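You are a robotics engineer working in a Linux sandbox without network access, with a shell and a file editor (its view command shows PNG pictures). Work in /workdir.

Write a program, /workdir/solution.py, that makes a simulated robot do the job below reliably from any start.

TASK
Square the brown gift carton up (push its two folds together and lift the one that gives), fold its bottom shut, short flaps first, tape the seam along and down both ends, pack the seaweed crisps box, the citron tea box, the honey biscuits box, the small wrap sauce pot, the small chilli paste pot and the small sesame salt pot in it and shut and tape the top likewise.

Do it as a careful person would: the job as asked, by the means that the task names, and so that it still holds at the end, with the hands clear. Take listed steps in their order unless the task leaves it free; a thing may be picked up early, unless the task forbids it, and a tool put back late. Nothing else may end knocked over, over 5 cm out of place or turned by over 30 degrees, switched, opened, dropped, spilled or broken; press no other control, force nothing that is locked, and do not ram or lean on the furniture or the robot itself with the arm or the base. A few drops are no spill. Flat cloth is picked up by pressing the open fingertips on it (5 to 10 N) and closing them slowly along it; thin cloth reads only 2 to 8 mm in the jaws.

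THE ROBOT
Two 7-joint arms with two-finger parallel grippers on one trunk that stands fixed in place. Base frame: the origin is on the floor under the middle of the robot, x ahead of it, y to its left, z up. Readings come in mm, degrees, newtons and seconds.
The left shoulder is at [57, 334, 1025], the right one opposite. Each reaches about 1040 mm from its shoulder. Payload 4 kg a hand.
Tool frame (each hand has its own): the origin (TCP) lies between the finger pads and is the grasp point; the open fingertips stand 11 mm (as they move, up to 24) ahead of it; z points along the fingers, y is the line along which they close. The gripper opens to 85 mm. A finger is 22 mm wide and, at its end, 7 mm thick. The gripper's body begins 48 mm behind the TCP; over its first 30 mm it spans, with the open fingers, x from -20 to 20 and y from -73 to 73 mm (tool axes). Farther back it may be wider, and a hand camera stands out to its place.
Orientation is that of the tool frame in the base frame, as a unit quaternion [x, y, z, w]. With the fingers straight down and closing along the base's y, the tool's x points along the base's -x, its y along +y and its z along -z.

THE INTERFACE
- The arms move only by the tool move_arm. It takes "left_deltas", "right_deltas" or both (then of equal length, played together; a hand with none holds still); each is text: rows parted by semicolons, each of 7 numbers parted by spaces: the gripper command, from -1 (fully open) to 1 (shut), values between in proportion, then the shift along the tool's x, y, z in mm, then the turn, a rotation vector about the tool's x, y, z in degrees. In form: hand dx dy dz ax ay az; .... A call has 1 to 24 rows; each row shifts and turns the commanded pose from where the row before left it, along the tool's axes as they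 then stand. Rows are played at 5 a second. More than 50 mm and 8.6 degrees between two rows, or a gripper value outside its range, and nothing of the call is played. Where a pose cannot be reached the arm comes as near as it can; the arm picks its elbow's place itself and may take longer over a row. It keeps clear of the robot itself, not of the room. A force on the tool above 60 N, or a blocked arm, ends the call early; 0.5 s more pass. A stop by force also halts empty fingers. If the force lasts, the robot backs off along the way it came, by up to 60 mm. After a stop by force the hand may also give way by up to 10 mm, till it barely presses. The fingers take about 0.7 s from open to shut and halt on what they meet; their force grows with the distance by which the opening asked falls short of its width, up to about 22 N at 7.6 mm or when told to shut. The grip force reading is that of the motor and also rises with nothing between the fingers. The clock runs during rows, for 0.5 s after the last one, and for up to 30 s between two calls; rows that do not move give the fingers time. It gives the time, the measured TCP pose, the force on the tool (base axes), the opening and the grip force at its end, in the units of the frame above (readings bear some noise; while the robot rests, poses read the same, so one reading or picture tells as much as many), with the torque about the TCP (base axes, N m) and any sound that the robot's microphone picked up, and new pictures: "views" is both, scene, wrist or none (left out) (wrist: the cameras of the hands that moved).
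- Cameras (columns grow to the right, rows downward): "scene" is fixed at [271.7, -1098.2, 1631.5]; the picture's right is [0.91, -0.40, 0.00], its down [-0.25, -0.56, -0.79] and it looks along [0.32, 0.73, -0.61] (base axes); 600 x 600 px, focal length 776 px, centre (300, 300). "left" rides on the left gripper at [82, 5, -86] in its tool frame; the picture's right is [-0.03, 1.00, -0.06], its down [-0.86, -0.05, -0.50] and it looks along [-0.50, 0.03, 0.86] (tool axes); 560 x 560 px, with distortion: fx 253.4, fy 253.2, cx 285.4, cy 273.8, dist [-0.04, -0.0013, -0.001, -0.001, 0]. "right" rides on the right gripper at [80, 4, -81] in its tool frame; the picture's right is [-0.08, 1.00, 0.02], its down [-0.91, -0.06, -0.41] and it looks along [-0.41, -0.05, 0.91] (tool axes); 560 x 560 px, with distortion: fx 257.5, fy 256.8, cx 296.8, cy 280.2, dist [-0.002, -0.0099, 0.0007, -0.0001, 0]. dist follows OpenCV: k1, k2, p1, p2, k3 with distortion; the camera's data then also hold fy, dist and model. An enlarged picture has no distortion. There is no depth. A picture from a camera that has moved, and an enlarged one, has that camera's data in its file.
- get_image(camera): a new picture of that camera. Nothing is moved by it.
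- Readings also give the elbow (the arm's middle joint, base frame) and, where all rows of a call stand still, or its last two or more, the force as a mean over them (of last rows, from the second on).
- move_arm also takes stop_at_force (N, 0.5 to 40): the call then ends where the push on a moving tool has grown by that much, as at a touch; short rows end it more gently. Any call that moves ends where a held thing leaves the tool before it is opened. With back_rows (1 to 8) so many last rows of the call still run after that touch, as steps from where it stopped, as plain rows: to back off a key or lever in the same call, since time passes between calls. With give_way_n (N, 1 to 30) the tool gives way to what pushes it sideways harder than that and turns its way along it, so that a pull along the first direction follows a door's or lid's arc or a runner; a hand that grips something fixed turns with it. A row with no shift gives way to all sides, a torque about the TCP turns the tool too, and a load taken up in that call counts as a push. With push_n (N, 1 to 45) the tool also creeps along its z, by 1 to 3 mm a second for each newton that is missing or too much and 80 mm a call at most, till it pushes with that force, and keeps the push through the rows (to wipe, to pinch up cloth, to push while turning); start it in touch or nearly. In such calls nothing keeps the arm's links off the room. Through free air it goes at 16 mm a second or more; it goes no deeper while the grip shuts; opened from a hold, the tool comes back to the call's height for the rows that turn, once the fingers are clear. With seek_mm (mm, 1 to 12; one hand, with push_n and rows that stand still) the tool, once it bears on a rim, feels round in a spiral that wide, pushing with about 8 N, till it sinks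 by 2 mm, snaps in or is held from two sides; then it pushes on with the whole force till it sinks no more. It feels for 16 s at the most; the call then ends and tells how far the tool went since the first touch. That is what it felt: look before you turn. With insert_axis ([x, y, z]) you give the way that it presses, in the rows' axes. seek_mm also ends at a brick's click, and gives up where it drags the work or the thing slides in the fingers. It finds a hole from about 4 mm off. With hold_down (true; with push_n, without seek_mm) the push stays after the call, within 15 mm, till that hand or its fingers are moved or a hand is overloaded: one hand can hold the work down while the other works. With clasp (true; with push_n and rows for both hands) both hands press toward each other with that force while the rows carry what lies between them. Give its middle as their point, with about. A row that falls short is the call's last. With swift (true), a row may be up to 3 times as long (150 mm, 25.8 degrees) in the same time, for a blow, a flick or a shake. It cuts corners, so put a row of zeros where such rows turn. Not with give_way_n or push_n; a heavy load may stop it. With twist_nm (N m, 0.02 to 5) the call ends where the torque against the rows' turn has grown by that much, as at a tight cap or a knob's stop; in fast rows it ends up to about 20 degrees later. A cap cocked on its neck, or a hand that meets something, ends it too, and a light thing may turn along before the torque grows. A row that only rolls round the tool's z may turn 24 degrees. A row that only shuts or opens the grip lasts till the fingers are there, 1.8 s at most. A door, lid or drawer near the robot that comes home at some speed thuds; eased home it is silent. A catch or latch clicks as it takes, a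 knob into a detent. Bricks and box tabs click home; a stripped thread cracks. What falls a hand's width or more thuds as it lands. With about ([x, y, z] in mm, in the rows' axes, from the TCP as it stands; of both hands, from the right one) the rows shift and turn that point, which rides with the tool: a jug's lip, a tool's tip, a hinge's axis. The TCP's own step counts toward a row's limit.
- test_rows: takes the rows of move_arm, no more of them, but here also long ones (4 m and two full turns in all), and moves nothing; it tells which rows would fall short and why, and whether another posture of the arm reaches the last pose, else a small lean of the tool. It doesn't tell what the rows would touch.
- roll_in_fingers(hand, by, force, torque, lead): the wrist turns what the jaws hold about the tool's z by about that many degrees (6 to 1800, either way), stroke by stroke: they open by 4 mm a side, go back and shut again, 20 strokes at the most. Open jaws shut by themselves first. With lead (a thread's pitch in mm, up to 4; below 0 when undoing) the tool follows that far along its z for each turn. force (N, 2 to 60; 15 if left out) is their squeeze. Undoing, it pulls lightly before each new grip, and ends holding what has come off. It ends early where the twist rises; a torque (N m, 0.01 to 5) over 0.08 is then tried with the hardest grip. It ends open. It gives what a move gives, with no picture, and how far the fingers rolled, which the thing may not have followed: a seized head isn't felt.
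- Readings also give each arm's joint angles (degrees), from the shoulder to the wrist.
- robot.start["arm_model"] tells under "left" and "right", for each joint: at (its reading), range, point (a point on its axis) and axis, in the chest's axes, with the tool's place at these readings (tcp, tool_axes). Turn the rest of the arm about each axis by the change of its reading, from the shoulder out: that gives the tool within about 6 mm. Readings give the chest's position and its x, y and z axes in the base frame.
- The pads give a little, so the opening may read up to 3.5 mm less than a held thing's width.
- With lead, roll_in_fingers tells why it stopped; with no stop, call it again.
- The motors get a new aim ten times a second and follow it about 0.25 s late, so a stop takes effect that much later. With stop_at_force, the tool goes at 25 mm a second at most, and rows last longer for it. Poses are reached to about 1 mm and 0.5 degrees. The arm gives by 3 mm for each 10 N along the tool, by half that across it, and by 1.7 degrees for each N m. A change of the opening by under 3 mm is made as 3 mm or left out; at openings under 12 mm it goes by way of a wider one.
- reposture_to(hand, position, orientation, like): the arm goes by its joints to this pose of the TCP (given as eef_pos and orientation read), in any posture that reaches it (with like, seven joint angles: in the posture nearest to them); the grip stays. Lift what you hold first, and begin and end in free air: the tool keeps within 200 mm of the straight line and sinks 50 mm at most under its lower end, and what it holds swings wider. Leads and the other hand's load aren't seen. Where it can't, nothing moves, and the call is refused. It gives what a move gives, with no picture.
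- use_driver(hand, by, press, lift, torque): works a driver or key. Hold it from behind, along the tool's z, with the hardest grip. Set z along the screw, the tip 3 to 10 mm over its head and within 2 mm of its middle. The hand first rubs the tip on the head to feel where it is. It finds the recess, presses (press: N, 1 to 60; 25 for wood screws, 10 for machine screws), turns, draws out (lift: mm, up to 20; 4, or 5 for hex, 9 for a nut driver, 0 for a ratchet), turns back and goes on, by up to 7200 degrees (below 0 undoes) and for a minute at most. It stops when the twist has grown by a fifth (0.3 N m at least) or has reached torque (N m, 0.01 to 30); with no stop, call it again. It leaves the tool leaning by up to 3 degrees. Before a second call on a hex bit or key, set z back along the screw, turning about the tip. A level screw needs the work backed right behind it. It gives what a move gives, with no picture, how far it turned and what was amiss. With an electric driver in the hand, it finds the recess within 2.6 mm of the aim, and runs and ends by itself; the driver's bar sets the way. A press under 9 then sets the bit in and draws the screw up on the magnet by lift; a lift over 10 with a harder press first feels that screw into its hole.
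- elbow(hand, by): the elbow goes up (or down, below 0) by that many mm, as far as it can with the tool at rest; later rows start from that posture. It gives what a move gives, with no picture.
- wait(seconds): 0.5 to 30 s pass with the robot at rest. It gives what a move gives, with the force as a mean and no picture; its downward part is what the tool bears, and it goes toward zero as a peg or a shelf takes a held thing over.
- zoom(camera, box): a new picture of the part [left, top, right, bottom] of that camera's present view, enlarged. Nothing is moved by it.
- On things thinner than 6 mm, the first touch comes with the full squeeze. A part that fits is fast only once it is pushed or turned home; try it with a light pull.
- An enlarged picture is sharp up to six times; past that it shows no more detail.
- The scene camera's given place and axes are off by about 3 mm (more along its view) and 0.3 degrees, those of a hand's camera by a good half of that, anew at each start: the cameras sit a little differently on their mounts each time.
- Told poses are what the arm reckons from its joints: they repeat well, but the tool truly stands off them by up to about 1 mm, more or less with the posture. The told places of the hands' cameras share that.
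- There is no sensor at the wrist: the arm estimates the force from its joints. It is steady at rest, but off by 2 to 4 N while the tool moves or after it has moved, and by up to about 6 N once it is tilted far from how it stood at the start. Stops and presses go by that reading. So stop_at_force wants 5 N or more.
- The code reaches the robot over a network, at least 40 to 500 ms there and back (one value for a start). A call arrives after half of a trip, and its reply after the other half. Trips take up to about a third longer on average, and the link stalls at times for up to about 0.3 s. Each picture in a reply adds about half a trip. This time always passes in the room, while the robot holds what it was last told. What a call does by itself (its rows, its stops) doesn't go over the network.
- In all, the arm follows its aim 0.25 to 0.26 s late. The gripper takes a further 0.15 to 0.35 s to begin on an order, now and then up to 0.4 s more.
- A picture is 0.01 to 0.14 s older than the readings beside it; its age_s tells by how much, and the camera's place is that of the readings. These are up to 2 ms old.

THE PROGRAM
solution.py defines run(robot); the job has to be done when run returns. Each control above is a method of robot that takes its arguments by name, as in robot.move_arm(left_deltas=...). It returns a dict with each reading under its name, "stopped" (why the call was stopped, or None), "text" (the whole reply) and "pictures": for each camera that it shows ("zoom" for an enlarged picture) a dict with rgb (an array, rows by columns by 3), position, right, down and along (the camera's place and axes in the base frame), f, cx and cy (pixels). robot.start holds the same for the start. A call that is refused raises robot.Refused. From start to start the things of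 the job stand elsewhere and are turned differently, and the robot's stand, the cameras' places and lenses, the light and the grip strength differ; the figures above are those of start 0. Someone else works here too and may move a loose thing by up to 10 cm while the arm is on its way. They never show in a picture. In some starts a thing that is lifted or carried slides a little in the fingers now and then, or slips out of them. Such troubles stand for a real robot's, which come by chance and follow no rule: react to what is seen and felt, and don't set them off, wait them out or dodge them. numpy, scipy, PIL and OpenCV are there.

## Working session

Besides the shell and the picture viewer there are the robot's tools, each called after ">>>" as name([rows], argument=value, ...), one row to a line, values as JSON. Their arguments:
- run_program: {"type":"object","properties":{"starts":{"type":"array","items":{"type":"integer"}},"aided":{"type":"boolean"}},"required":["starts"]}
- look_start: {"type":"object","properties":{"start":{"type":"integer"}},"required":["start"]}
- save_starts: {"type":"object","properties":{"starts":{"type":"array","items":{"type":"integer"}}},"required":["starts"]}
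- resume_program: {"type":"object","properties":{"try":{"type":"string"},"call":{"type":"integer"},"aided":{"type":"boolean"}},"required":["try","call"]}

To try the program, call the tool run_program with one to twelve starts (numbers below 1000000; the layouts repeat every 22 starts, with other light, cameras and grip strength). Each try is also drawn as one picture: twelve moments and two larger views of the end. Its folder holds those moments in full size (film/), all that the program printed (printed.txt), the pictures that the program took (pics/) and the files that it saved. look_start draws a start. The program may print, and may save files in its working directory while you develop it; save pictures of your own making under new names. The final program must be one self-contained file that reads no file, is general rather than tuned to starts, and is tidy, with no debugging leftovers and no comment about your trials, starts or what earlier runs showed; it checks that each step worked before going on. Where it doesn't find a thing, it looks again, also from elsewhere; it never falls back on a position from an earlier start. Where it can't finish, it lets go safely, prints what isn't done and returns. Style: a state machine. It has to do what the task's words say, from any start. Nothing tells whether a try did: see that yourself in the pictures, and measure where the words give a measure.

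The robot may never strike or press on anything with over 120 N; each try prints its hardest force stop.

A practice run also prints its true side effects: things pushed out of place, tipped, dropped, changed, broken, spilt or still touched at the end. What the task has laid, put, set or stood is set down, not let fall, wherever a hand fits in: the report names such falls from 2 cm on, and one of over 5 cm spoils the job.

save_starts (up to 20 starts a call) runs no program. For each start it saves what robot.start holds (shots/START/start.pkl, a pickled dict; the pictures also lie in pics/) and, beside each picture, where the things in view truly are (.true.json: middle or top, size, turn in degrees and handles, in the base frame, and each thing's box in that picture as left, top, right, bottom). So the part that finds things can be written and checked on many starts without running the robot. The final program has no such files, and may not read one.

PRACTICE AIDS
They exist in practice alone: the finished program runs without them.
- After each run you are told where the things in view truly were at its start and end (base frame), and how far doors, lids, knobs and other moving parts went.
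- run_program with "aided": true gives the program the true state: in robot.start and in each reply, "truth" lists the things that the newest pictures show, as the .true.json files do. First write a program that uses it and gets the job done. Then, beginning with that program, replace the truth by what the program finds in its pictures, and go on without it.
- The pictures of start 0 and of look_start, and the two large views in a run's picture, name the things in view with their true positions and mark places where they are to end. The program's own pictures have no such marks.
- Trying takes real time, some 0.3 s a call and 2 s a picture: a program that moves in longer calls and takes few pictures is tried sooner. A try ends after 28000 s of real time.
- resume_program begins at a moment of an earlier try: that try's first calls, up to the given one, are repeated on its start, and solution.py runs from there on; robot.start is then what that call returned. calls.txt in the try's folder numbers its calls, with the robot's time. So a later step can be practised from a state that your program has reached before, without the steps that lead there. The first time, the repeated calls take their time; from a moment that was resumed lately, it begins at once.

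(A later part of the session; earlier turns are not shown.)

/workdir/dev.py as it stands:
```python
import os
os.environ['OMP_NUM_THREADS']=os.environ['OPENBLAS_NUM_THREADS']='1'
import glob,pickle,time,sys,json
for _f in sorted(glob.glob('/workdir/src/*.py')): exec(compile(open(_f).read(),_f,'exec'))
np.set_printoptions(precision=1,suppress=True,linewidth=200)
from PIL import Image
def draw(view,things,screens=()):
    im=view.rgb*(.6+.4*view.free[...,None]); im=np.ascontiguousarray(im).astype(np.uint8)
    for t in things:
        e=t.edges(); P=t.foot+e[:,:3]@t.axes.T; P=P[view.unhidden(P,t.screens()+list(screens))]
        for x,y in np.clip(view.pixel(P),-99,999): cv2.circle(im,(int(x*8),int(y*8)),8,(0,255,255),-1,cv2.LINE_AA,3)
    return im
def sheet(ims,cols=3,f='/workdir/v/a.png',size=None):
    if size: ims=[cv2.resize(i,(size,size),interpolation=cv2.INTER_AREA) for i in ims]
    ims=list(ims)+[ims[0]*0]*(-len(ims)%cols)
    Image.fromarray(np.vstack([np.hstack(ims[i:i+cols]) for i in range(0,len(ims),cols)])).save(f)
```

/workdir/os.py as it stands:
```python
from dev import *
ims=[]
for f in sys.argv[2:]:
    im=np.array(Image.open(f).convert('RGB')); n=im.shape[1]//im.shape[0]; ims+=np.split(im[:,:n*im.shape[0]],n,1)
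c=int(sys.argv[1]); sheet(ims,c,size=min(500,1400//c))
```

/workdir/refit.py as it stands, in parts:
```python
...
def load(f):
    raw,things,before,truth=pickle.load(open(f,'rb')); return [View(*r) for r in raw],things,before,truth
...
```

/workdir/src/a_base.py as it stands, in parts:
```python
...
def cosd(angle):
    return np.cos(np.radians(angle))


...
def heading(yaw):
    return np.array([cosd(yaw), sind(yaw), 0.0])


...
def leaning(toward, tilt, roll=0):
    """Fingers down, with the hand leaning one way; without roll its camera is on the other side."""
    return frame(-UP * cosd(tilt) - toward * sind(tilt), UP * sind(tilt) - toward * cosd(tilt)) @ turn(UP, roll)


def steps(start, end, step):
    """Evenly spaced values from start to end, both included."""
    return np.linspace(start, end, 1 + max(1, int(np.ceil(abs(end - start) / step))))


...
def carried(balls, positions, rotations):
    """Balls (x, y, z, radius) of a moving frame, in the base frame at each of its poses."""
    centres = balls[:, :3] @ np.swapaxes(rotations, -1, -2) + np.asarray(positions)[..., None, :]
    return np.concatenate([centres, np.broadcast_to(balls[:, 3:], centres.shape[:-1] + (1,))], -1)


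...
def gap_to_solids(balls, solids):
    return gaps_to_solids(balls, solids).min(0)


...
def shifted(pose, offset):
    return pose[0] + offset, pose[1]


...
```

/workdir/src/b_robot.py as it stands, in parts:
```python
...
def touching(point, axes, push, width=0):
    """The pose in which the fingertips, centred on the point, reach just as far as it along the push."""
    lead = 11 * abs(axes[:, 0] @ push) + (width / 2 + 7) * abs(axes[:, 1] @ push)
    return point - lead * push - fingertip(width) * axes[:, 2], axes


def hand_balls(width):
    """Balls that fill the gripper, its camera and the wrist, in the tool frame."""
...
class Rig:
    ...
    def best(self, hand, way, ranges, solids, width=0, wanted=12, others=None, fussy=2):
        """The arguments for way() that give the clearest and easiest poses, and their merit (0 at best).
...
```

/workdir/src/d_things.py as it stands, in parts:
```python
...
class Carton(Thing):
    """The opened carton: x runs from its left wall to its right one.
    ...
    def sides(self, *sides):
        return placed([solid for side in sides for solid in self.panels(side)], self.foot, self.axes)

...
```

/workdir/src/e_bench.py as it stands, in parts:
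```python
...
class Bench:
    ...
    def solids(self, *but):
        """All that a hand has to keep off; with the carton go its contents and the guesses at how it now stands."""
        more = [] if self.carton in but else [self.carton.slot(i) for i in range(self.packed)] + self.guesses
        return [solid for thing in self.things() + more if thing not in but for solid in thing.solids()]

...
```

```bash
cd /workdir && cat > /tmp/s.py <<'EOF'
from dev import *
ims=[np.array(Image.open('runs/070_start73/p_%03d_scene.jpg'%n).crop((130,150,470,490)).resize((680,680))) for n in (69,75,79,83)]
sheet(ims,2,size=600)
EOF
./py /tmp/s.py; grep -n "def hand_balls" -A28 src/*.py; sed -n '/^class Carton/,/def tape_contrast/p' src/d_things.py
```

```text
src/b_robot.py:19:def hand_balls(width):
src/b_robot.py-20-    """Balls that fill the gripper, its camera and the wrist, in the tool frame."""
src/b_robot.py-21-    pad, tip = width / 2, fingertip(width)
src/b_robot.py-22-    knuckle, joint = np.array([pad + 25, tip - 50]), np.array([55 + pad / 6, -63 - 0.565 * pad])
src/b_robot.py-23-    half = [(x, pad + 3.5, tip - 3.5, 3.5) for x in (-7.5, 7.5)]
src/b_robot.py-24-    half += [(x, pad + 6.5, tip - back, 6.5) for x in (-4.5, 4.5) for back in (12, 22, 32)]
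src/b_robot.py-25-    half += [(x, *place, 8) for x in (-7, 7) for place in np.linspace(knuckle, joint, 4)]
src/b_robot.py-26-    half += [(0, pad + 14, tip - 44, 11), (0, 18, -68, 20), (0, 35, -85, 20), (45, 20, -156, 28)]
src/b_robot.py-27-    half += [(-41, 8, -94, 13), (-41, 8, -112, 13)]
src/b_robot.py-28-    middle = [(0, 0, -108, 38), (85, 0, -101, 22), (62, 0, -132, 18), (58, 0, -156, 24)]
src/b_robot.py-29-    middle += [(0, 0, -back, 47) for back in (150, 190, 230, 270)]
src/b_robot.py-30-    return np.array(half + [(x, -y, z, r) for x, y, z, r in half] + middle, float)
src/b_robot.py-31-
src/b_robot.py-32-
src/b_robot.py-33-class Arm:
src/b_robot.py-34-    """Kinematics of one arm; postures are rows of joint angles in radians."""
src/b_robot.py-35-
src/b_robot.py-36-    def __init__(self, model, chest):
src/b_robot.py-37-        self.rest = np.radians(model['at'])
src/b_robot.py-38-        self.low, self.high = np.radians(model['range']).T
src/b_robot.py-39-        self.low[:3], self.high[[0, 2]] = np.radians([-130, -30, -140]), np.radians([130, 140])
src/b_robot.py-40-        self.points, self.tcp = np.array(model['point']) + chest, np.array(model['tcp']) + chest
src/b_robot.py-41-        self.axes, self.shoulder = unit(model['axis']), self.points[1]
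src/b_robot.py-42-        self.tool = Rotation.from_matrix(np.array(model['tool_axes']).T).as_matrix()
src/b_robot.py-43-        self.cross = np.array([np.cross(np.eye(3), axis) for axis in self.axes])
src/b_robot.py-44-
src/b_robot.py-45-    def stretch(self, pose):
src/b_robot.py-46-        """By how much the wrist would lie beyond the arm's reach."""
src/b_robot.py-47-        return norm(pose[0] - 310 * pose[1][..., 2] - self.shoulder) - 728
class Carton(Thing):
    """The opened carton: x runs from its left wall to its right one.

    It stands with its working end up, or lies with that end toward the robot. Its angles are that of its
    corners and those of the flaps at the working end (0 is open, 90 shut); sealed says that this end has
    been taped, floored that the other one has.
    """
    NAME, RADIUS, SURE = 'carton', 190, 0.22

    def __init__(self, foot, yaw, corner=90, lying=True, floored=False):
        super().__init__(foot, yaw)
        self.lying, self.floored, self.sealed = lying, floored, False
        self.angle = dict.fromkeys(SHORT_FLAPS + LONG_FLAPS, 0)
        self.angle['corner'] = corner

    def height(self):
        """Height of the middle of the four walls."""
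        if self.lying:
            return 80 * sind(self.angle['corner']) + CARD
        return 47 if self.floored else 126

    def middle(self):
        return self.at(0, 0, self.height())

    def top(self, x=0, y=0, z=0):
        """A point measured from the middle of the standing carton's shut upper end."""
        return self.at(x, y, self.height() + 47 + z)

    def slot(self, number):
        """A good at its place in the carton: a row of pots, and a row of boxes on top of them."""
        layer, index = divmod(number, 3)
        kind, spacing = ((Pot, 58), (Box, 53))[layer]
        return kind(self.at((0, -1, 1)[index] * spacing, 0, (1, 2, 2)[index] * CARD + layer * Pot.HEIGHT), self.yaw + 90)

    def wall(self, side):
        """Middle, outward normal, length and height of a wall, measured from the middle of the four."""
        across, sign = heading(self.angle['corner']), 1 if side in ('right', 'far') else -1
        if side in SHORT_FLAPS:
            normal = sign * np.array([across[1], -across[0], 0])
            return sign * 105 * X + normal * CARD / 2, normal, 160, 83.2
        return sign * (80 * across + Y * CARD / 2), sign * Y, 210, 90.6

    def on_flap(self, side, angle, radius):
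        """A point on the middle line of an upper flap's outer face, and the way that folds the flap."""
        middle, normal, _, height = self.wall(side)
        out, face = UP * cosd(angle) - normal * sind(angle), normal * cosd(angle) + UP * sind(angle)
        return self.middle() + self.axes @ (middle + UP * height / 2 + radius * out + face * CARD / 2), -self.axes @ face

    def panels(self, side):
        """A wall, its flap at the working end and its flap at the other end."""
        middle, normal, length, height = self.wall(side)
        along = np.array([-normal[1], normal[0], 0])
        solids = [block(middle, (CARD, length, height), np.column_stack([normal, along, UP]))]
        for end, angle in ((UP, self.angle[side]), (-UP, 90 * self.floored)):
            out, face = end * cosd(angle) - normal * sind(angle), normal * cosd(angle) + end * sind(angle)
            solids.append(block(middle + end * height / 2 + out * FLAP / 2, (CARD, length - 5, FLAP), np.column_stack([face, along, out])))
        return placed(solids, self.height() * UP, np.column_stack([X, UP, -Y]) if self.lying else np.eye(3))

    def shape(self):
        return [solid for side in SHORT_FLAPS + LONG_FLAPS for solid in self.panels(side)]

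    def edges(self):
        """The edges of the panels, but for creases that lie too flat to show."""
        if self.sealed:
            top, across = (self.height() + 47) * UP, heading(self.angle['corner'])
            corners = np.array([107 * x * X + 82 * y * across for x, y in ((1, 1), (1, -1), (-1, -1), (-1, 1), (1, 1))])
            return np.vstack([line(*corners * 1.016), line(*corners + top), *[line(p * 1.01, p * 1.01 + top) for p in corners[1:]],
                              *[line(top + (-108, y, 1), top + (108, y, 1)) for y in (-25, 25)]])
        parts = []
        for side in SHORT_FLAPS + LONG_FLAPS:
            wall, *flaps = self.panels(side)
            edges = outline(wall, 13)
            height = (edges[:, :3] - wall.centre) @ wall.axes[:, 2] / wall.half[2]
            parts.append(edges[((height < 0.99) | (self.angle[side] > 25)) & ((height > -0.99) | self.floored)])
            for flap in flaps:
                edges = outline(flap)
                parts.append(edges[(edges[:, :3] - flap.centre) @ flap.axes[:, 2] > 1 - FLAP / 2])
        return np.vstack(parts)

    def sides(self, *sides):
        return placed([solid for side in sides for solid in self.panels(side)], self.foot, self.axes)

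    def balls(self):
        points = np.vstack([outline(solid, 38) for solid in self.shape()])[::4, :3]
        return np.column_stack([points, np.full(len(points), CARD)])

    def refine(self, views):
        for swing in (15, 4, 2):
            self.tune(views, 'corner', self.angle['corner'] + np.linspace(-swing, swing, 9), max(swing / 5, 1))
            for side in SHORT_FLAPS + LONG_FLAPS:
                if self.angle[side] < 85:
                    step = swing / 2 if self.angle[side] > 12 else min(swing / 2, 2)
                    self.tune(views, side, self.angle[side] + step * np.array([0, -1, 1, -2, 2]), max(step / 3, 1.2))
            self.settle(views, (max(swing / 5, 1), 1))

    def tape_contrast(self, views):
```

View /workdir/v/a.png

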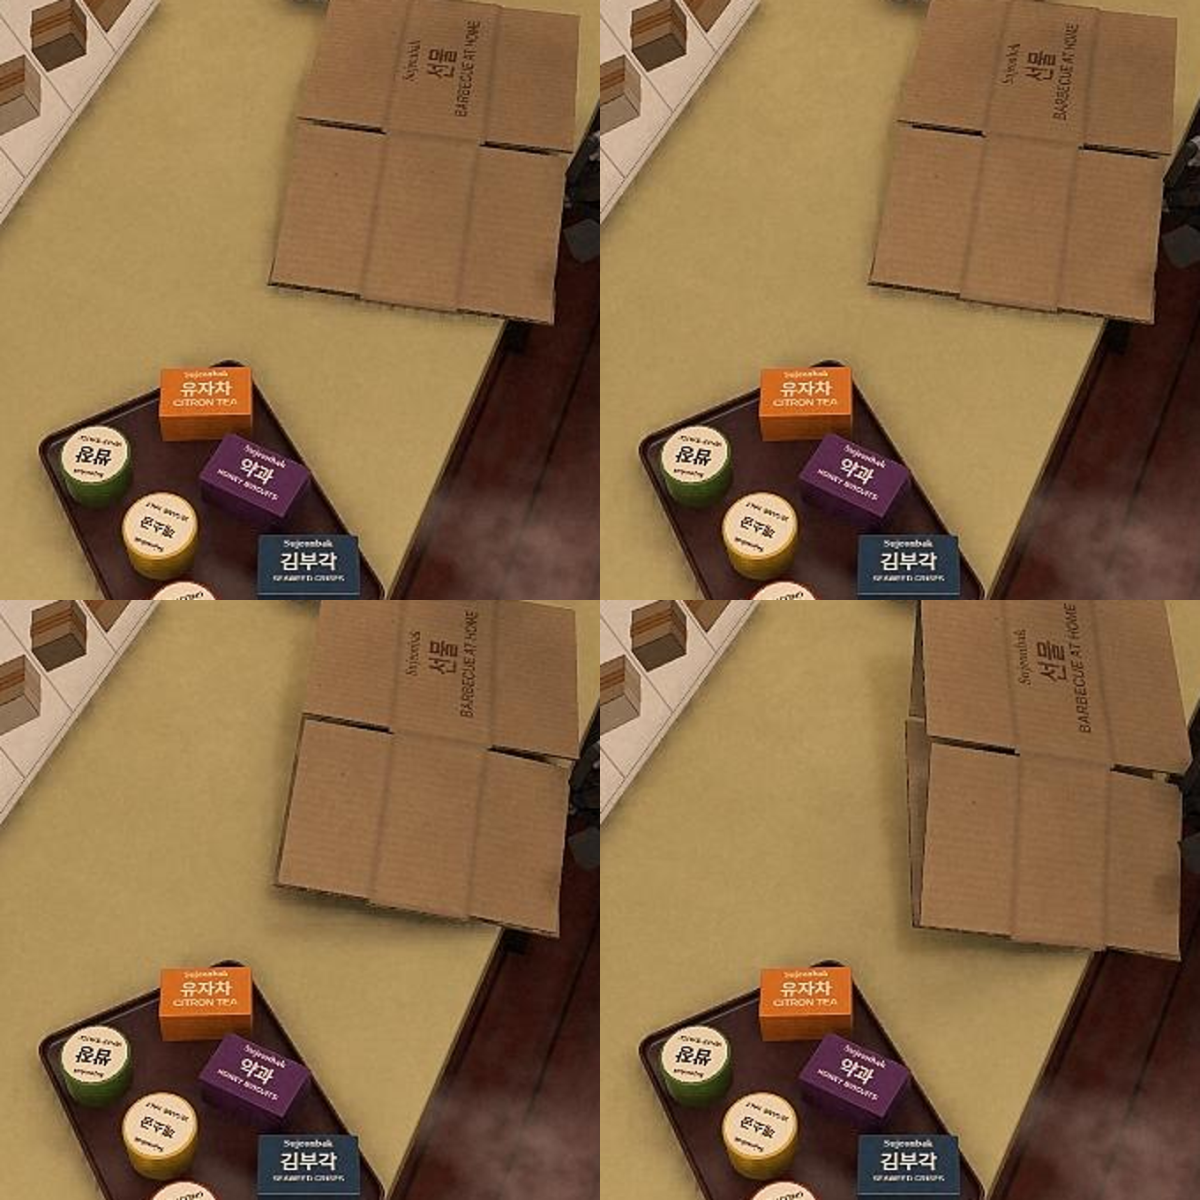

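```bash
cd /workdir && sed -n '/    def best/,/^    def [a-z]*(self, hand, way, pose/p' src/b_robot.py | head -90; cat > /tmp/s.py <<'EOF'
from dev import *
job,st=pickle.load(open('runs/069_start73/ck_059.pkl','rb'))
carton=job.carton; rig=job.rig
def pin(tilt, swing, roll):
    toward = heading(carton.yaw - 90 + swing)
    pose = touching(carton.at(40 - 80 * cosd(carton.angle['corner']), -116, CARD), leaning(toward, tilt, roll), -UP)
    return [shifted(pose, 90 * toward + 60 * UP), shifted(pose, 35 * toward + 14 * UP), shifted(pose, 8 * UP), pose]
first=carton.angle['corner']
sw=[s for c in steps(first,139,6) for s in Carton(carton.at(80*(cosd(c)-cosd(first)),0,0),carton.yaw,c).sides('left','right','far')]
for t in (46,52,58,64,70):
    for s in (5,-10,-25,-40):
        out=[]
        for r in (270,90,0,180):
            p=pin(t,s,r)[-1]
            out.append('%d: gap %5.1f m%6.1f'%(r,gap_to_solids(carried(hand_balls(0),*p),sw),rig.best('left',pin,((t,),(s,),(r,)),job.solids(carton,job.table))[1]))
        print(t,s,pin(t,s,270)[-1][0].round(),*out,sep=' | ')
EOF
./py /tmp/s.py
```

```text
    def best(self, hand, way, ranges, solids, width=0, wanted=12, others=None, fussy=2):
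        """The arguments for way() that give the clearest and easiest poses, and their merit (0 at best).

        Each range lists the values of one argument, the preferred ones first.
        """
        arm, rated = self.arm[hand], []
        balls = np.vstack([hand_balls(width), self.load[hand]])
        for ranked in product(*map(enumerate, ranges)):
            ranks, choice = zip(*ranked)
            poses = way(*choice)
            if max(map(arm.stretch, poses)) < 0:
                swept = carried(balls, *map(np.array, zip(*poses[:1] + fill_in([poses], 15, 10)[0])))
                gap = gap_to_solids(swept, solids).min()
                gap = gap if others is None else min(gap, gap_to_balls(swept, others).min() - 10)
                rated.append((2 * min(gap - wanted, 0) + 8 * min(gap, 0) - fussy * sum(ranks), choice, poses))
        winner = None, -np.inf
        for merit, choice, poses in sorted(rated, key=lambda entry: -entry[0])[:25]:
            if merit > max(winner[1] + 1, -90):
                ways, ease = arm.follow(poses)
                if others is not None and ease[0] > 0:
                    ease = [min(e, gap_to_balls(arm.balls(w[::2], NO_BALLS), others).min() - 15) for w, e in zip(ways, ease)]
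                merit += min(max(ease) - 18, 0)
                if max(ease) > 1 and merit > winner[1]:
                    winner = choice, merit
        return winner

    def approach(self, hand, poses, solids, others=None, then=None):
        """Bring the hand to the first pose, in a posture from which it can go through the others, and then on to more."""
        arm, now, plans = self.arm[hand], self.posture(hand), []
        ways, ease = arm.follow(poses)
        ways, ease = ways[ease > 0], ease[ease > 0]
        others = self.balls(OTHER[hand]) if others is None else others
        if len(ways):
            room = np.array([gap_to_balls(arm.balls(way[::2], NO_BALLS), others).min() for way in ways])
            elbow = np.array([arm.forward(way)[2][:, 3, 2].min() for way in ways])
            merit = np.minimum(ease, 22) + np.minimum(room, 70) / 2 + elbow / 40
            merit -= (8 if len(self.load[hand]) else 2.5) * np.abs(ways[:, 0] - now).max(1) + np.abs(ways[:, 0, 4])
            if then:
                later, ease = arm.follow(then)
                merit += (np.minimum(ease, 22) - 12 * np.abs(ways[:, :1] - later[:, 0]).max(2)).max(1)
            for margin, i in product((30, 12), np.argsort(-merit)[:9:3]):
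                way = self.free_way(hand, now, ways[i, 0], solids, margin)
                if way is not None:
                    detour = arm.detours(way) / (20 if len(self.load[hand]) else 60)
                    plans.append((merit[i] + margin / 3 - detour, way))
                    if detour < 16:
                        break
        if not plans:
            raise Trouble('the %s hand finds no free way to its work' % hand)
        self.travel(hand, max(plans, key=lambda plan: plan[0])[1], poses[0])

    def free_way(self, hand, start, goal, solids, margin):
        """Postures that lead from start to goal and keep the margin, except close to either end."""
        arm, ends = self.arm[hand], np.array([start, goal])
        room_at_ends = self.room(hand, ends, solids)

        def leg(a, b):
            return np.linspace(a, b, 3 + int(np.abs(a - b).max() / 0.06))

        def clear(postures):
            needed = (room_at_ends[:, None] - 3 + 2 * margin * np.abs(postures[:, None] - ends).max(2)).min(2)
            return (self.room(hand, postures, solids) >= np.minimum(needed, margin)).all(0)

        shares, spread = np.resize((0.5, 0.5, 0.1, 0.9), 120)[:, None], np.linspace(0, 1, 120)[:, None]
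        vias = start + shares * (goal - start) + 0.7 * spread * self.random.normal(size=(120, 7))
        over_the_line = np.hstack([1 - shares, shares]) @ arm.forward(ends)[0] + self.random.uniform(0, 200, (120, 1)) * UP
        vias = np.vstack([vias, arm.solve(vias, (over_the_line, arm.forward(vias)[1]), 4)[0]])
        vias = np.clip(vias, arm.low + 0.1, arm.high - 0.1)
        ways = np.hstack([np.linspace(start, vias, 6, axis=1), np.linspace(vias, goal, 6, axis=1)])
        vias = vias[np.argsort(arm.detours(ways) + 100 * norm(np.diff(ways, axis=1)).sum(1) + 150 * (np.arange(240) > 0))]
        firsts, lasts = [], []
        for via in vias[clear(vias)][:120]:
            first, last = clear(leg(start, via)).all(), clear(leg(via, goal)).all()
            if first and last:
                return np.vstack([leg(start, via)[:-1], leg(via, goal)])
            firsts, lasts = firsts + [via] * int(first), lasts + [via] * int(last)
        for a, b in product(firsts[:6], lasts[:6]):
            if clear(leg(a, b)).all():
                return np.vstack([leg(start, a)[:-1], leg(a, b)[:-1], leg(b, goal)])
        return None

    def travel(self, hand, way, pose):
46 | 5 | [ 484. -413.  764.] | 270: gap   2.6 m  -inf | 90: gap   2.6 m  -inf | 0: gap  -1.3 m  -inf | 180: gap  11.0 m  -inf
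46 | -10 | [ 484. -408.  764.] | 270: gap   2.7 m  -inf | 90: gap   2.7 m  -inf | 0: gap  -1.7 m  -inf | 180: gap  12.0 m  -inf
46 | -25 | [ 485. -404.  764.] | 270: gap  -0.7 m   0.0 | 90: gap  -0.7 m   0.0 | 0: gap  -4.1 m   0.0 | 180: gap   3.1 m   0.0
46 | -40 | [ 487. -400.  764.] | 270: gap -14.2 m   0.0 | 90: gap  -4.9 m   0.0 | 0: gap  -8.5 m   0.0 | 180: gap  -6.8 m   0.0
52 | 5 | [ 482. -413.  763.] | 270: gap   7.9 m  -inf | 90: gap   7.9 m  -inf | 0: gap  13.1 m  -inf | 180: gap  13.1 m  -inf
52 | -10 | [ 482. -408.  763.] | 270: gap   8.2 m  -inf | 90: gap   8.2 m  -inf | 0: gap  13.4 m  -inf | 180: gap  16.0 m  -inf
52 | -25 | [ 483. -403.  763.] | 270: gap   4.3 m   0.0 | 90: gap   4.3 m   0.0 | 0: gap   6.9 m   0.0 | 180: gap   6.9 m   0.0
52 | -40 | [ 485. -399.  763.] | 270: gap  -7.5 m   0.0 | 90: gap  -0.7 m   0.0 | 0: gap  -3.7 m   0.0 | 180: gap  -3.7 m   0.0
58 | 5 | [ 481. -413.  761.] | 270: gap  13.4 m  -inf | 90: gap  13.4 m  -inf | 0: gap  14.3 m  -inf | 180: gap  14.3 m  -inf
58 | -10 | [ 480. -408.  761.] | 270: gap  13.5 m  -inf | 90: gap  13.5 m  -inf | 0: gap  17.5 m  -inf | 180: gap  17.5 m  -inf
58 | -25 | [ 482. -403.  761.] | 270: gap   9.0 m   0.0 | 90: gap   9.0 m   0.0 | 0: gap  10.6 m   0.0 | 180: gap  10.6 m   0.0
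58 | -40 | [ 484. -398.  761.] | 270: gap  -1.8 m   0.0 | 90: gap   3.2 m   0.0 | 0: gap  -0.4 m   0.0 | 180: gap  -0.4 m   0.0
64 | 5 | [ 479. -414.  759.] | 270: gap  17.9 m  -inf | 90: gap  17.9 m  -inf | 0: gap  15.8 m  -inf | 180: gap  15.8 m  -inf
64 | -10 | [ 479. -408.  759.] | 270: gap  18.7 m  -inf | 90: gap  18.7 m  -inf | 0: gap  18.7 m  -inf | 180: gap  18.7 m  -inf
64 | -25 | [ 480. -402.  759.] | 270: gap  13.7 m   0.0 | 90: gap  13.7 m   0.0 | 0: gap  14.2 m   0.0 | 180: gap  14.2 m   0.0
64 | -40 | [ 483. -397.  759.] | 270: gap   3.1 m   0.0 | 90: gap   7.0 m   0.0 | 0: gap   2.9 m   0.0 | 180: gap   2.9 m   0.0
70 | 5 | [ 478. -414.  757.] | 270: gap  19.5 m  -inf | 90: gap  19.5 m  -inf | 0: gap  17.3 m  -inf | 180: gap  17.3 m  -inf
70 | -10 | [ 478. -408.  757.] | 270: gap  21.8 m  -inf | 90: gap  21.8 m  -inf | 0: gap  19.3 m  -inf | 180: gap  19.3 m  -inf
70 | -25 | [ 480. -402.  757.] | 270: gap  18.1 m  -2.6 | 90: gap  18.1 m  -2.6 | 0: gap  17.7 m  -2.0 | 180: gap  17.7 m  -2.0
70 | -40 | [ 482. -397.  757.] | 270: gap   7.0 m   0.0 | 90: gap  10.7 m   0.0 | 0: gap   6.0 m   0.0 | 180: gap   6.0 m   0.0
```

```bash
cd /workdir && sed -n '/^class Thing/,$p' src/c_sight.py; sed -n '/^class FlatCarton/,/^class Carton/p' src/d_things.py; sed -n '/    def travel/,$p' src/b_robot.py
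```

```text
class Thing:
    """Something on the table: its foot point, its yaw, and its shape in its own upright frame."""
    NAME, RADIUS, SWING, BLUR, SURE = 'thing', 200, 30, 6, 0.2

    def __init__(self, foot, yaw):
        self.foot, self.yaw, self.angle, self.score = np.array(foot, float), float(yaw), {}, 0.0

    @property
    def axes(self):
        return turn(UP, self.yaw)

    def at(self, x, y, z):
        return self.foot + self.axes @ (x, y, z)

    def middle(self):
        return np.mean([solid.centre for solid in self.solids()], 0)

    def shape(self):
        """Solids that hold the thing."""
        raise NotImplementedError

    def solids(self):
        return placed(self.shape(), self.foot, self.axes)

    def edges(self):
        return np.vstack([outline(solid) for solid in self.shape()])

    def screens(self):
        """Solids that hide its own edges."""
        return self.solids()

    def rate(self, views, places, blur, screens=()):
        """For each place (x, y, z, yaw), the share of the thing's edges that the views bear out."""
        edges, axes, screens = self.edges(), self.axes, self.screens() + list(screens)
        spins = Rotation.from_rotvec(np.radians(places[:, 3:]) * UP).as_matrix().transpose(0, 2, 1)
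        total, seen, expected = np.zeros(len(places)), np.zeros(len(places)), 1
        for view in views:
            shown = edges[view.unhidden(self.foot + edges[:, :3] @ axes.T, screens)]
            shown = shown[np.random.default_rng(0).permutation(len(shown))[:max(70, 120000 // len(places))]]
            weights = norm(np.cross(unit(self.foot + shown[:, :3] @ axes.T - view.eye), shown[:, 3:] @ axes.T))
            expected += weights.sum()
            for first in range(0, len(places) if len(shown) else 0, 4000):
                part = slice(first, first + 4000)
                points = shown[:, :3] @ spins[part] + places[part, None, :3]
                total[part] += view.match(points, shown[:, 3:] @ spins[part], blur) @ weights
                seen[part] += view.read(view.free, points) @ weights
        return total / (0.7 * seen + 0.3 * expected)

    def settle(self, views, blurs=(3, 1.5, 0.7), rise=False, screens=()):
        """Move the thing to where it fits best nearby; with rise, also up or down."""
        lever = np.radians(norm(self.edges()[:, :2]).max())
        moves = np.array(list(product((0, -1, 1), (0, -1, 1), (0, -1, 1) if rise else (0,), (0, -1 / lever, 1 / lever))))
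        for blur in blurs:
            for _ in range(6):
                places = np.append(self.foot, self.yaw) + np.vstack([moves * blur / 3, moves * blur])
                scores = self.rate(views, places, blur, screens)
                best = scores.argmax()
                self.foot, self.yaw, self.score = places[best, :3], places[best, 3], scores[best]
                if best == 0:
                    break
        return self.score

    def seek(self, views, reach, swing, rise=False, screens=()):
        """Search within reach (x, y) and swing of the thing's present place."""
        blur, lever = self.BLUR, np.radians(norm(self.edges()[:, :2]).mean())
        spans = [np.unique(steps(-r, r, 1.5 * blur)) for r in np.broadcast_to(reach, 2)]
        moves = np.array(list(product(*spans, (0,), np.unique(steps(-swing, swing, 1.7 * blur / lever)))))
        starts = [np.append(self.foot, self.yaw)]
        places = starts[0] + moves
        scores = self.rate(views, places, blur, screens)
        for _ in range(4):
            starts.append(places[scores.argmax()])
            scores[norm((places - starts[-1]) * (1, 1, 1, lever)) < 3 * blur] = -9
        fits = []
        for place in starts:
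            self.foot, self.yaw = place[:3], place[3]
            self.settle(views, (0.6 * blur, 1.5), rise, screens)
            fits.append((self.score, self.foot, self.yaw))
        self.score, self.foot, self.yaw = max(fits, key=lambda fit: fit[0])
        return self.settle(views, (0.7,), rise, screens)

    def tune(self, views, name, values, blur=1.2, screens=()):
        """Set one of the thing's own angles to the value that fits best."""
        scores = []
        for self.angle[name] in values:
            scores.append(self.rate(views, np.append(self.foot, self.yaw)[None], blur, screens)[0])
        self.angle[name] = values[int(np.argmax(scores))]
        return self.angle[name]

    def refine(self, views):
        """Fit the thing's own angles, if it has any."""


class FlatCarton(Thing):
    """The folded carton: x runs from its left fold to its right one, y toward its top flaps."""
    NAME, RADIUS, BLUR = 'flat carton', 230, 8

    def shape(self):
        return [block((0, 0, 6), (370, 252, 12))]

    def screens(self):
        return []

    def edges(self):
        parts = [line((-185, -42, 6), (-185, 42, 6)), line((185, -45, 12), (185, 45, 12))]
        for s in (-1, 1):
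            parts.append(line((-182.5, 45 * s, 7), (-182.5, 123 * s, 7), (-27.5, 123 * s, 12.5), (-27.5, 45 * s, 12.5)))
            parts.append(line((-22.5, 47 * s, 12.5), (-22.5, 126.5 * s, 12.5), (182.5, 126.5 * s, 12.5), (182.5, 47 * s, 12.5)))
        return np.vstack(parts)


class Carton(Thing):
    def travel(self, hand, way, pose):
        """Go along a way of the joints to the pose; a piece that the robot refuses is halved."""
        tool, rotation = self.arm[hand].forward(way)[:2]
        tool[-1], rotation[-1] = pose
        here, stops = 0, list(self.waypoints(way, tool))
        while stops:
            i = stops[0]
            try:
                reply = self.call('reposture_to', hand=hand, position=tool[i].tolist(), like=np.degrees(way[i]).tolist(),
                                  orientation=Rotation.from_matrix(rotation[i]).as_quat().tolist())
                self.aim[hand] = self.pose(hand) if reply['stopped'] else (tool[i], rotation[i])
                if reply['stopped']:
                    self.heed(reply['stopped'], [hand])
                    continue
            except self.robot.Refused:
                if i - here > 3:
                    stops.insert(0, (here + i) // 2)
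                    continue
                self.go(hand, *zip(tool[here + 1:i + 1], rotation[here + 1:i + 1]))
            here = stops.pop(0)

    @staticmethod
    def waypoints(way, tool):
        """Cut a way into pieces that are straight for the joints and nearly so for the tool."""
        first = 0
        for i in range(2, len(way)):
            bend = np.abs(np.linspace(way[first], way[i], i + 1 - first) - way[first:i + 1]).max()
            stray = norm(np.linspace(tool[first], tool[i], i + 1 - first) - tool[first:i + 1]).max()
            sag = min(tool[first, 2], tool[i, 2]) - tool[first:i + 1, 2].min()
            if bend > 0.01 or stray > 140 or sag > 30:
                first = i - 1
                yield first
        yield len(way) - 1

    def view(self, hand, centre=None, radius=0, masked=True):
        """A picture from the hand's camera, enlarged to what lies within the radius of the centre."""
        lens = self.start['pictures'][hand]
        box = [0, 0, *lens['rgb'].shape[1::-1]]
        if centre is not None:
            position, axes = self.pose(hand)
            start = Rotation.from_quat(self.start[hand + '_orientation']).as_matrix()
            ray = start @ axes.T @ (centre - position) + self.start[hand + '_eef_pos'] - lens['position']
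            depth = max(ray @ lens['along'], 1)
            half = int(np.clip(lens['f'] * radius * norm(ray) / depth ** 2, 50, box[2] / 2))
            spot = lens['f'] * np.array([ray @ lens['right'], ray @ lens['down']]) / depth + (lens['cx'], lens['cy'])
            column, row = np.clip(spot, half, box[2] - half).astype(int).tolist()
            box = [column - half, row - half, column + half, row + half]
        picture = self.call('zoom', camera=hand, box=box)['pictures']['zoom']
        return View(picture, np.vstack([self.balls(h) for h in HANDS]) if masked else NO_BALLS)
```

```bash
cd /workdir && sed -n '/^class Rig/,/    def best/p' src/b_robot.py; sed -n '/^class Gun/,/^class FallenGun/p' src/d_things.py
```

```text
class Rig:
    """The two arms: what they were told, what they read, and how they get about."""

    def __init__(self, robot):
        self.robot, self.start, self.reading = robot, robot.start, dict(robot.start)
        chest = np.array(robot.start['chest position'])
        self.arm = {h: Arm(robot.start['arm_model'][h], chest) for h in HANDS}
        self.trunk = block(chest - 500 * UP, (300, 900, 960))
        self.aim = {h: self.pose(h) for h in HANDS}
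        self.opening = {h: self.width(h) for h in HANDS}
        self.load = dict.fromkeys(HANDS, NO_BALLS)
        self.random = np.random.default_rng(0)

    def call(self, name, **arguments):
        reply = getattr(self.robot, name)(**arguments)
        self.reading.update(reply)
        return reply

    def pose(self, hand):
        rotation = Rotation.from_quat(self.reading[hand + '_orientation']).as_matrix()
        return np.array(self.reading[hand + '_eef_pos'], float), rotation

    def posture(self, hand):
        return np.radians(self.reading[hand + '_joint angles'])

    def width(self, hand):
        return float(np.clip(self.reading[hand + '_width'], 0, 85))

    def force(self, hand):
        return np.array(self.reading[hand + '_wrist_force'], float)

    def lag(self, hand, point=np.zeros(3)):
        """How far a point of the tool is held back from its aim: a fine measure of contact."""
        (position, axes), (aim, aim_axes) = self.pose(hand), self.aim[hand]
        return position + axes @ point - aim - aim_axes @ point

    def hand(self, hand):
        return np.vstack([hand_balls(self.width(hand)), self.load[hand]])

    def balls(self, hand):
        return self.arm[hand].balls(self.posture(hand), self.hand(hand))[0]

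    def swept(self, hand, poses, seeds=None):
        """Balls that fill the arm all along the poses."""
        way = self.arm[hand].follow(poses, seeds)[0][0]
        picks = np.unique(np.linspace(0, len(way) - 1, 6).astype(int))
        return self.arm[hand].balls(way[picks], self.hand(hand)).reshape(-1, 4)

    def move(self, paths, step=25, twist=7, rest=0, stop_at_force=None):
        """Lead the hands through their lists of poses, by at most step and twist a row.

        With stop_at_force it tells whether the move ended at a touch; any other early end is a Trouble.
        """
        filled = fill_in([[self.aim[h]] + list(path) for h, path in paths.items()], step, twist)
        paths = {hand: path + path[-1:] * rest for hand, path in zip(paths, filled)}
        while any(paths.values()):
            arguments = {hand + '_deltas': self.rows(hand, path[:24]) for hand, path in paths.items()}
            reply = self.call('move_arm', **arguments, **({'stop_at_force': stop_at_force} if stop_at_force else {}))
            why, played = reply['stopped'] or ('out of reach' in reply['text'] and 'a pose was out of reach'), 24
            if why:
                touched, aims = 'as was asked' in why, dict(self.aim)
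                self.aim.update({h: self.pose(h) for h in (paths if touched else HANDS)})
                if touched:
                    return True
                self.heed(why, [h for h in HANDS if h + ' hand' in why])
                played, count = int(re.search(r'\d+|$', why).group() or 24), max(map(len, paths.values()))
                paths = {hand: paths.get(hand, [aims[hand]] * count) for hand in HANDS}
                played = min(played, count - 1)
            paths = {hand: path[played:] for hand, path in paths.items()}
        return False

    def heed(self, why, hands):
        """Raise a stop as a Trouble, unless fingers that only rested on something have lost touch with it."""
        if 'held thing' not in why:
            raise Trouble(why)
        for hand in hands:
            if len(self.load[hand]):
                self.load[hand] = NO_BALLS
                raise Trouble('the %s hand has lost what it held' % hand)

    def rows(self, hand, poses):
        """The text that leads the hand's aim through the poses."""
        changes = map(pose_change, [self.aim[hand]] + poses, poses)
        self.aim[hand] = poses[-1]
        return ';'.join(' '.join('%.4f' % value for value in (1 - self.opening[hand] / 42.5, *shift, *spin)) for shift, spin in changes)

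    def go(self, hand, *poses, **options):
        return self.move({hand: poses}, **options)

    def shift(self, hand, offset, **options):
        return self.go(hand, shifted(self.aim[hand], offset), **options)

    def touch(self, hand, offset, force=7):
        """Feel along the offset; gives the pose at the touch."""
        if not self.shift(hand, offset, step=2.5, stop_at_force=force):
            raise Trouble('the %s hand felt nothing where it should have' % hand)
        return self.pose(hand)

    def creep(self, hand, pose):
        """Go to the pose, but stop short at anything that is in the way."""
        if self.go(hand, pose, step=5, stop_at_force=9):
            raise Trouble('the %s hand met something on its way' % hand)

    def bear(self, hand, push, depth, point=np.zeros(3), loose=False):
        """Push on till the tool is held back by that depth, at about a newton a millimetre, or a loose thing slides."""
        held = -np.inf
        for _ in range(7):
            before, held = held, -self.lag(hand, point) @ push
            if abs(depth - held) < 1 or loose and 0.6 * depth < held < before + 0.2 < depth:
                return
            self.shift(hand, (depth - held) * push, step=3)
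        if held < 0.6 * depth:
            raise Trouble('the %s hand finds nothing to press on' % hand)

    def jaws(self, **widths):
        widths = {h: width for h, width in widths.items() if abs(width - self.opening[h]) > 0.5}
        if widths:
            self.opening.update(widths)
            self.move({h: [self.aim[h]] for h in widths})

    def nip(self, hand, width):
        """Close lightly on something frail: much more than a millimetre under its width the jaws would crush it."""
        for squeeze in (0.7, 0.8, 0.9, 1, 1, 1.1):
            self.jaws(**{hand: width + 4})
            self.jaws(**{hand: width - squeeze})
            if self.grip_force(hand) > 0.65:
                return True
        return False

    def grip_force(self, hand):
        """The mean of a few readings; a single one is too noisy for a light grip."""
        return np.mean([self.call('wait', seconds=0.5)[hand + '_gripper_force'] for _ in range(3)])

    def squeeze(self, hand, width, by):
        """Ask for less than the width; tells whether the fingers were halted near it."""
        self.jaws(**{hand: width - by})
        return abs(self.width(hand) - width) < max(5.5, by - 15)

    def room(self, hand, postures, solids):
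        """The arm's distances from each solid, the trunk and the other arm: a column for each posture."""
        balls = self.arm[hand].balls(postures, self.hand(hand))
        trunk = gap_to_solids(balls[:, 5:], [self.trunk]) + 20
        return np.vstack([gaps_to_solids(balls, solids), trunk, gap_to_balls(balls, self.balls(OTHER[hand])) - 10])

    def best(self, hand, way, ranges, solids, width=0, wanted=12, others=None, fussy=2):
class Gun(Thing):
    """The tape gun on its side: x runs from its handle to its nose."""
    NAME, RADIUS, BLUR = 'tape gun', 170, 7
    ROLLER, ROLLER_RADIUS = np.array([141.5, -50.5, 32.0]), 12

    def shape(self):
        roll = [block((36, 10, 29), (105, 44, 58), turn(UP, yaw)) for yaw in (0, 45, 90, 135)]
        return roll + [block((-88, -16.5, 29), (130, 22, 34)), block((112, -32, 29), (84, 62, 58)),
                       block((-20, -17, 2), (56, 50, 4))]

    def middle(self):
        return self.at(0, 0, 40)

    @staticmethod
    def grip(tilt):
        """The pose of a hand on the handle, in the gun's own frame; its camera looks along the handle.

        The fingertips rest on the base plate and against the roll, or the gun's weight would turn it in a weak grip.
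        """
        axes = leaning(-X, tilt, 180)
        ahead, _, below = np.abs(axes) @ (11, 0, fingertip(22))
        return np.array([-16 - ahead, -16.5, 4 + below]), axes

    @staticmethod
    def seen_grip(view, pose, grip):
        """The grip as the hand's camera shows it: the gun's weight turns it in the fingers, and it may slide."""
        sides = np.vstack([line(*[(x - 170, y, 38.5) for x in np.geomspace(30, 135, 21)]) for y in (-27.5, -5.5)])
        ends = [line((x, y, z), (x, y + 11, z), spacing=1) for x, y, z in ((-153, -22, 22), (-23, -22, 44), (-38, 10, 0))]
        edges = np.vstack([sides, *ends, circle((36, 10, 5), 52.5, 2)[50:75]])
        points = edges[:, :3] - grip[0]
        inward = -np.sign(points) * Y * (np.arange(len(edges)) < len(sides))[:, None]
        red = np.clip(2 * np.log((view.rgb[..., 0] + 5) / (view.rgb[..., 1] + 5)), 0.6, 1.8)
        slips = np.array(list(product(steps(-4, 14, 3), (1,), steps(-6, 2, 2), (0,), steps(-14, 14, 1), (-1, 0, 1))))
        nudges = np.array(list(product(*[{0, -size, size} for size in (1, 0.7, 1, 0, 0.6, 0.4)])))
        to_base = grip[1] @ pose[1].T
        for blur in np.geomspace(1.2, 0.25, 7):
            spins = Rotation.from_rotvec(np.radians(slips[:, 3:])).as_matrix().transpose(0, 2, 1)
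            inside, rim, outside = (pose[0] + ((points + s * blur * inward) @ spins + slips[:, None, :3]) @ to_base for s in (1, 0, -1))
            scores = view.read(red, inside) - view.read(red, outside) + view.match(rim, edges[:, 3:] @ spins @ to_base, blur)
            scores = scores.mean(1) - 0.006 * norm(slips)
            slip, spin = slips[scores.argmax()], spins[scores.argmax()]
            slips = np.vstack(slips[np.argsort(-scores)[:int(25 * blur)], None] + blur * nudges)
        Gun.note = slip, scores.max(), rim[scores.argmax()]
        if scores.max() < 0.35 or abs(slip[4]) > 12:
            raise Trouble('the tape gun has turned too far in the fingers')
        return grip[0] - spin @ slip[:3], spin @ grip[1]

    def way_down(self, grip, cant, short=False):
        """The way to that pose, or to just behind it; for more reach, the hand may cant sideways a little."""
        pose = self.at(*grip[0] + short * np.array([-6, 0, 4])), self.axes @ turn(X, cant) @ grip[1]
        return [shifted(pose, (110 if short else 70) * UP), pose]

    def balls(self):
        """They leave room for the nose to droop."""
        rim = [(*((36, 10, z) + 38 * heading(a)), 15) for a in range(0, 360, 30) for z in (15, 43)]
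        nose = [(x, y, z, 12) for x, y in (self.ROLLER[:2], (120, -30), (98, -30)) for z in (-35, -12, 12, 46)]
        return np.array(rim + nose + [(x, -16.5, 29, 17) for x in (-140, -115, -90, -65)])

    def screens(self):
        return []

    def edges(self):
        handle = line((-151, -27, 43), (-25, -27, 43), (-25, -6, 43), (-151, -6, 43), (-151, -27, 43), spacing=5)
        return np.vstack([handle, circle((36, 10, 55), 52.5), circle((36, 10, 55), 37), circle((141.5, -50.5, 57), 12, 4)])


class FallenGun(Gun):
```

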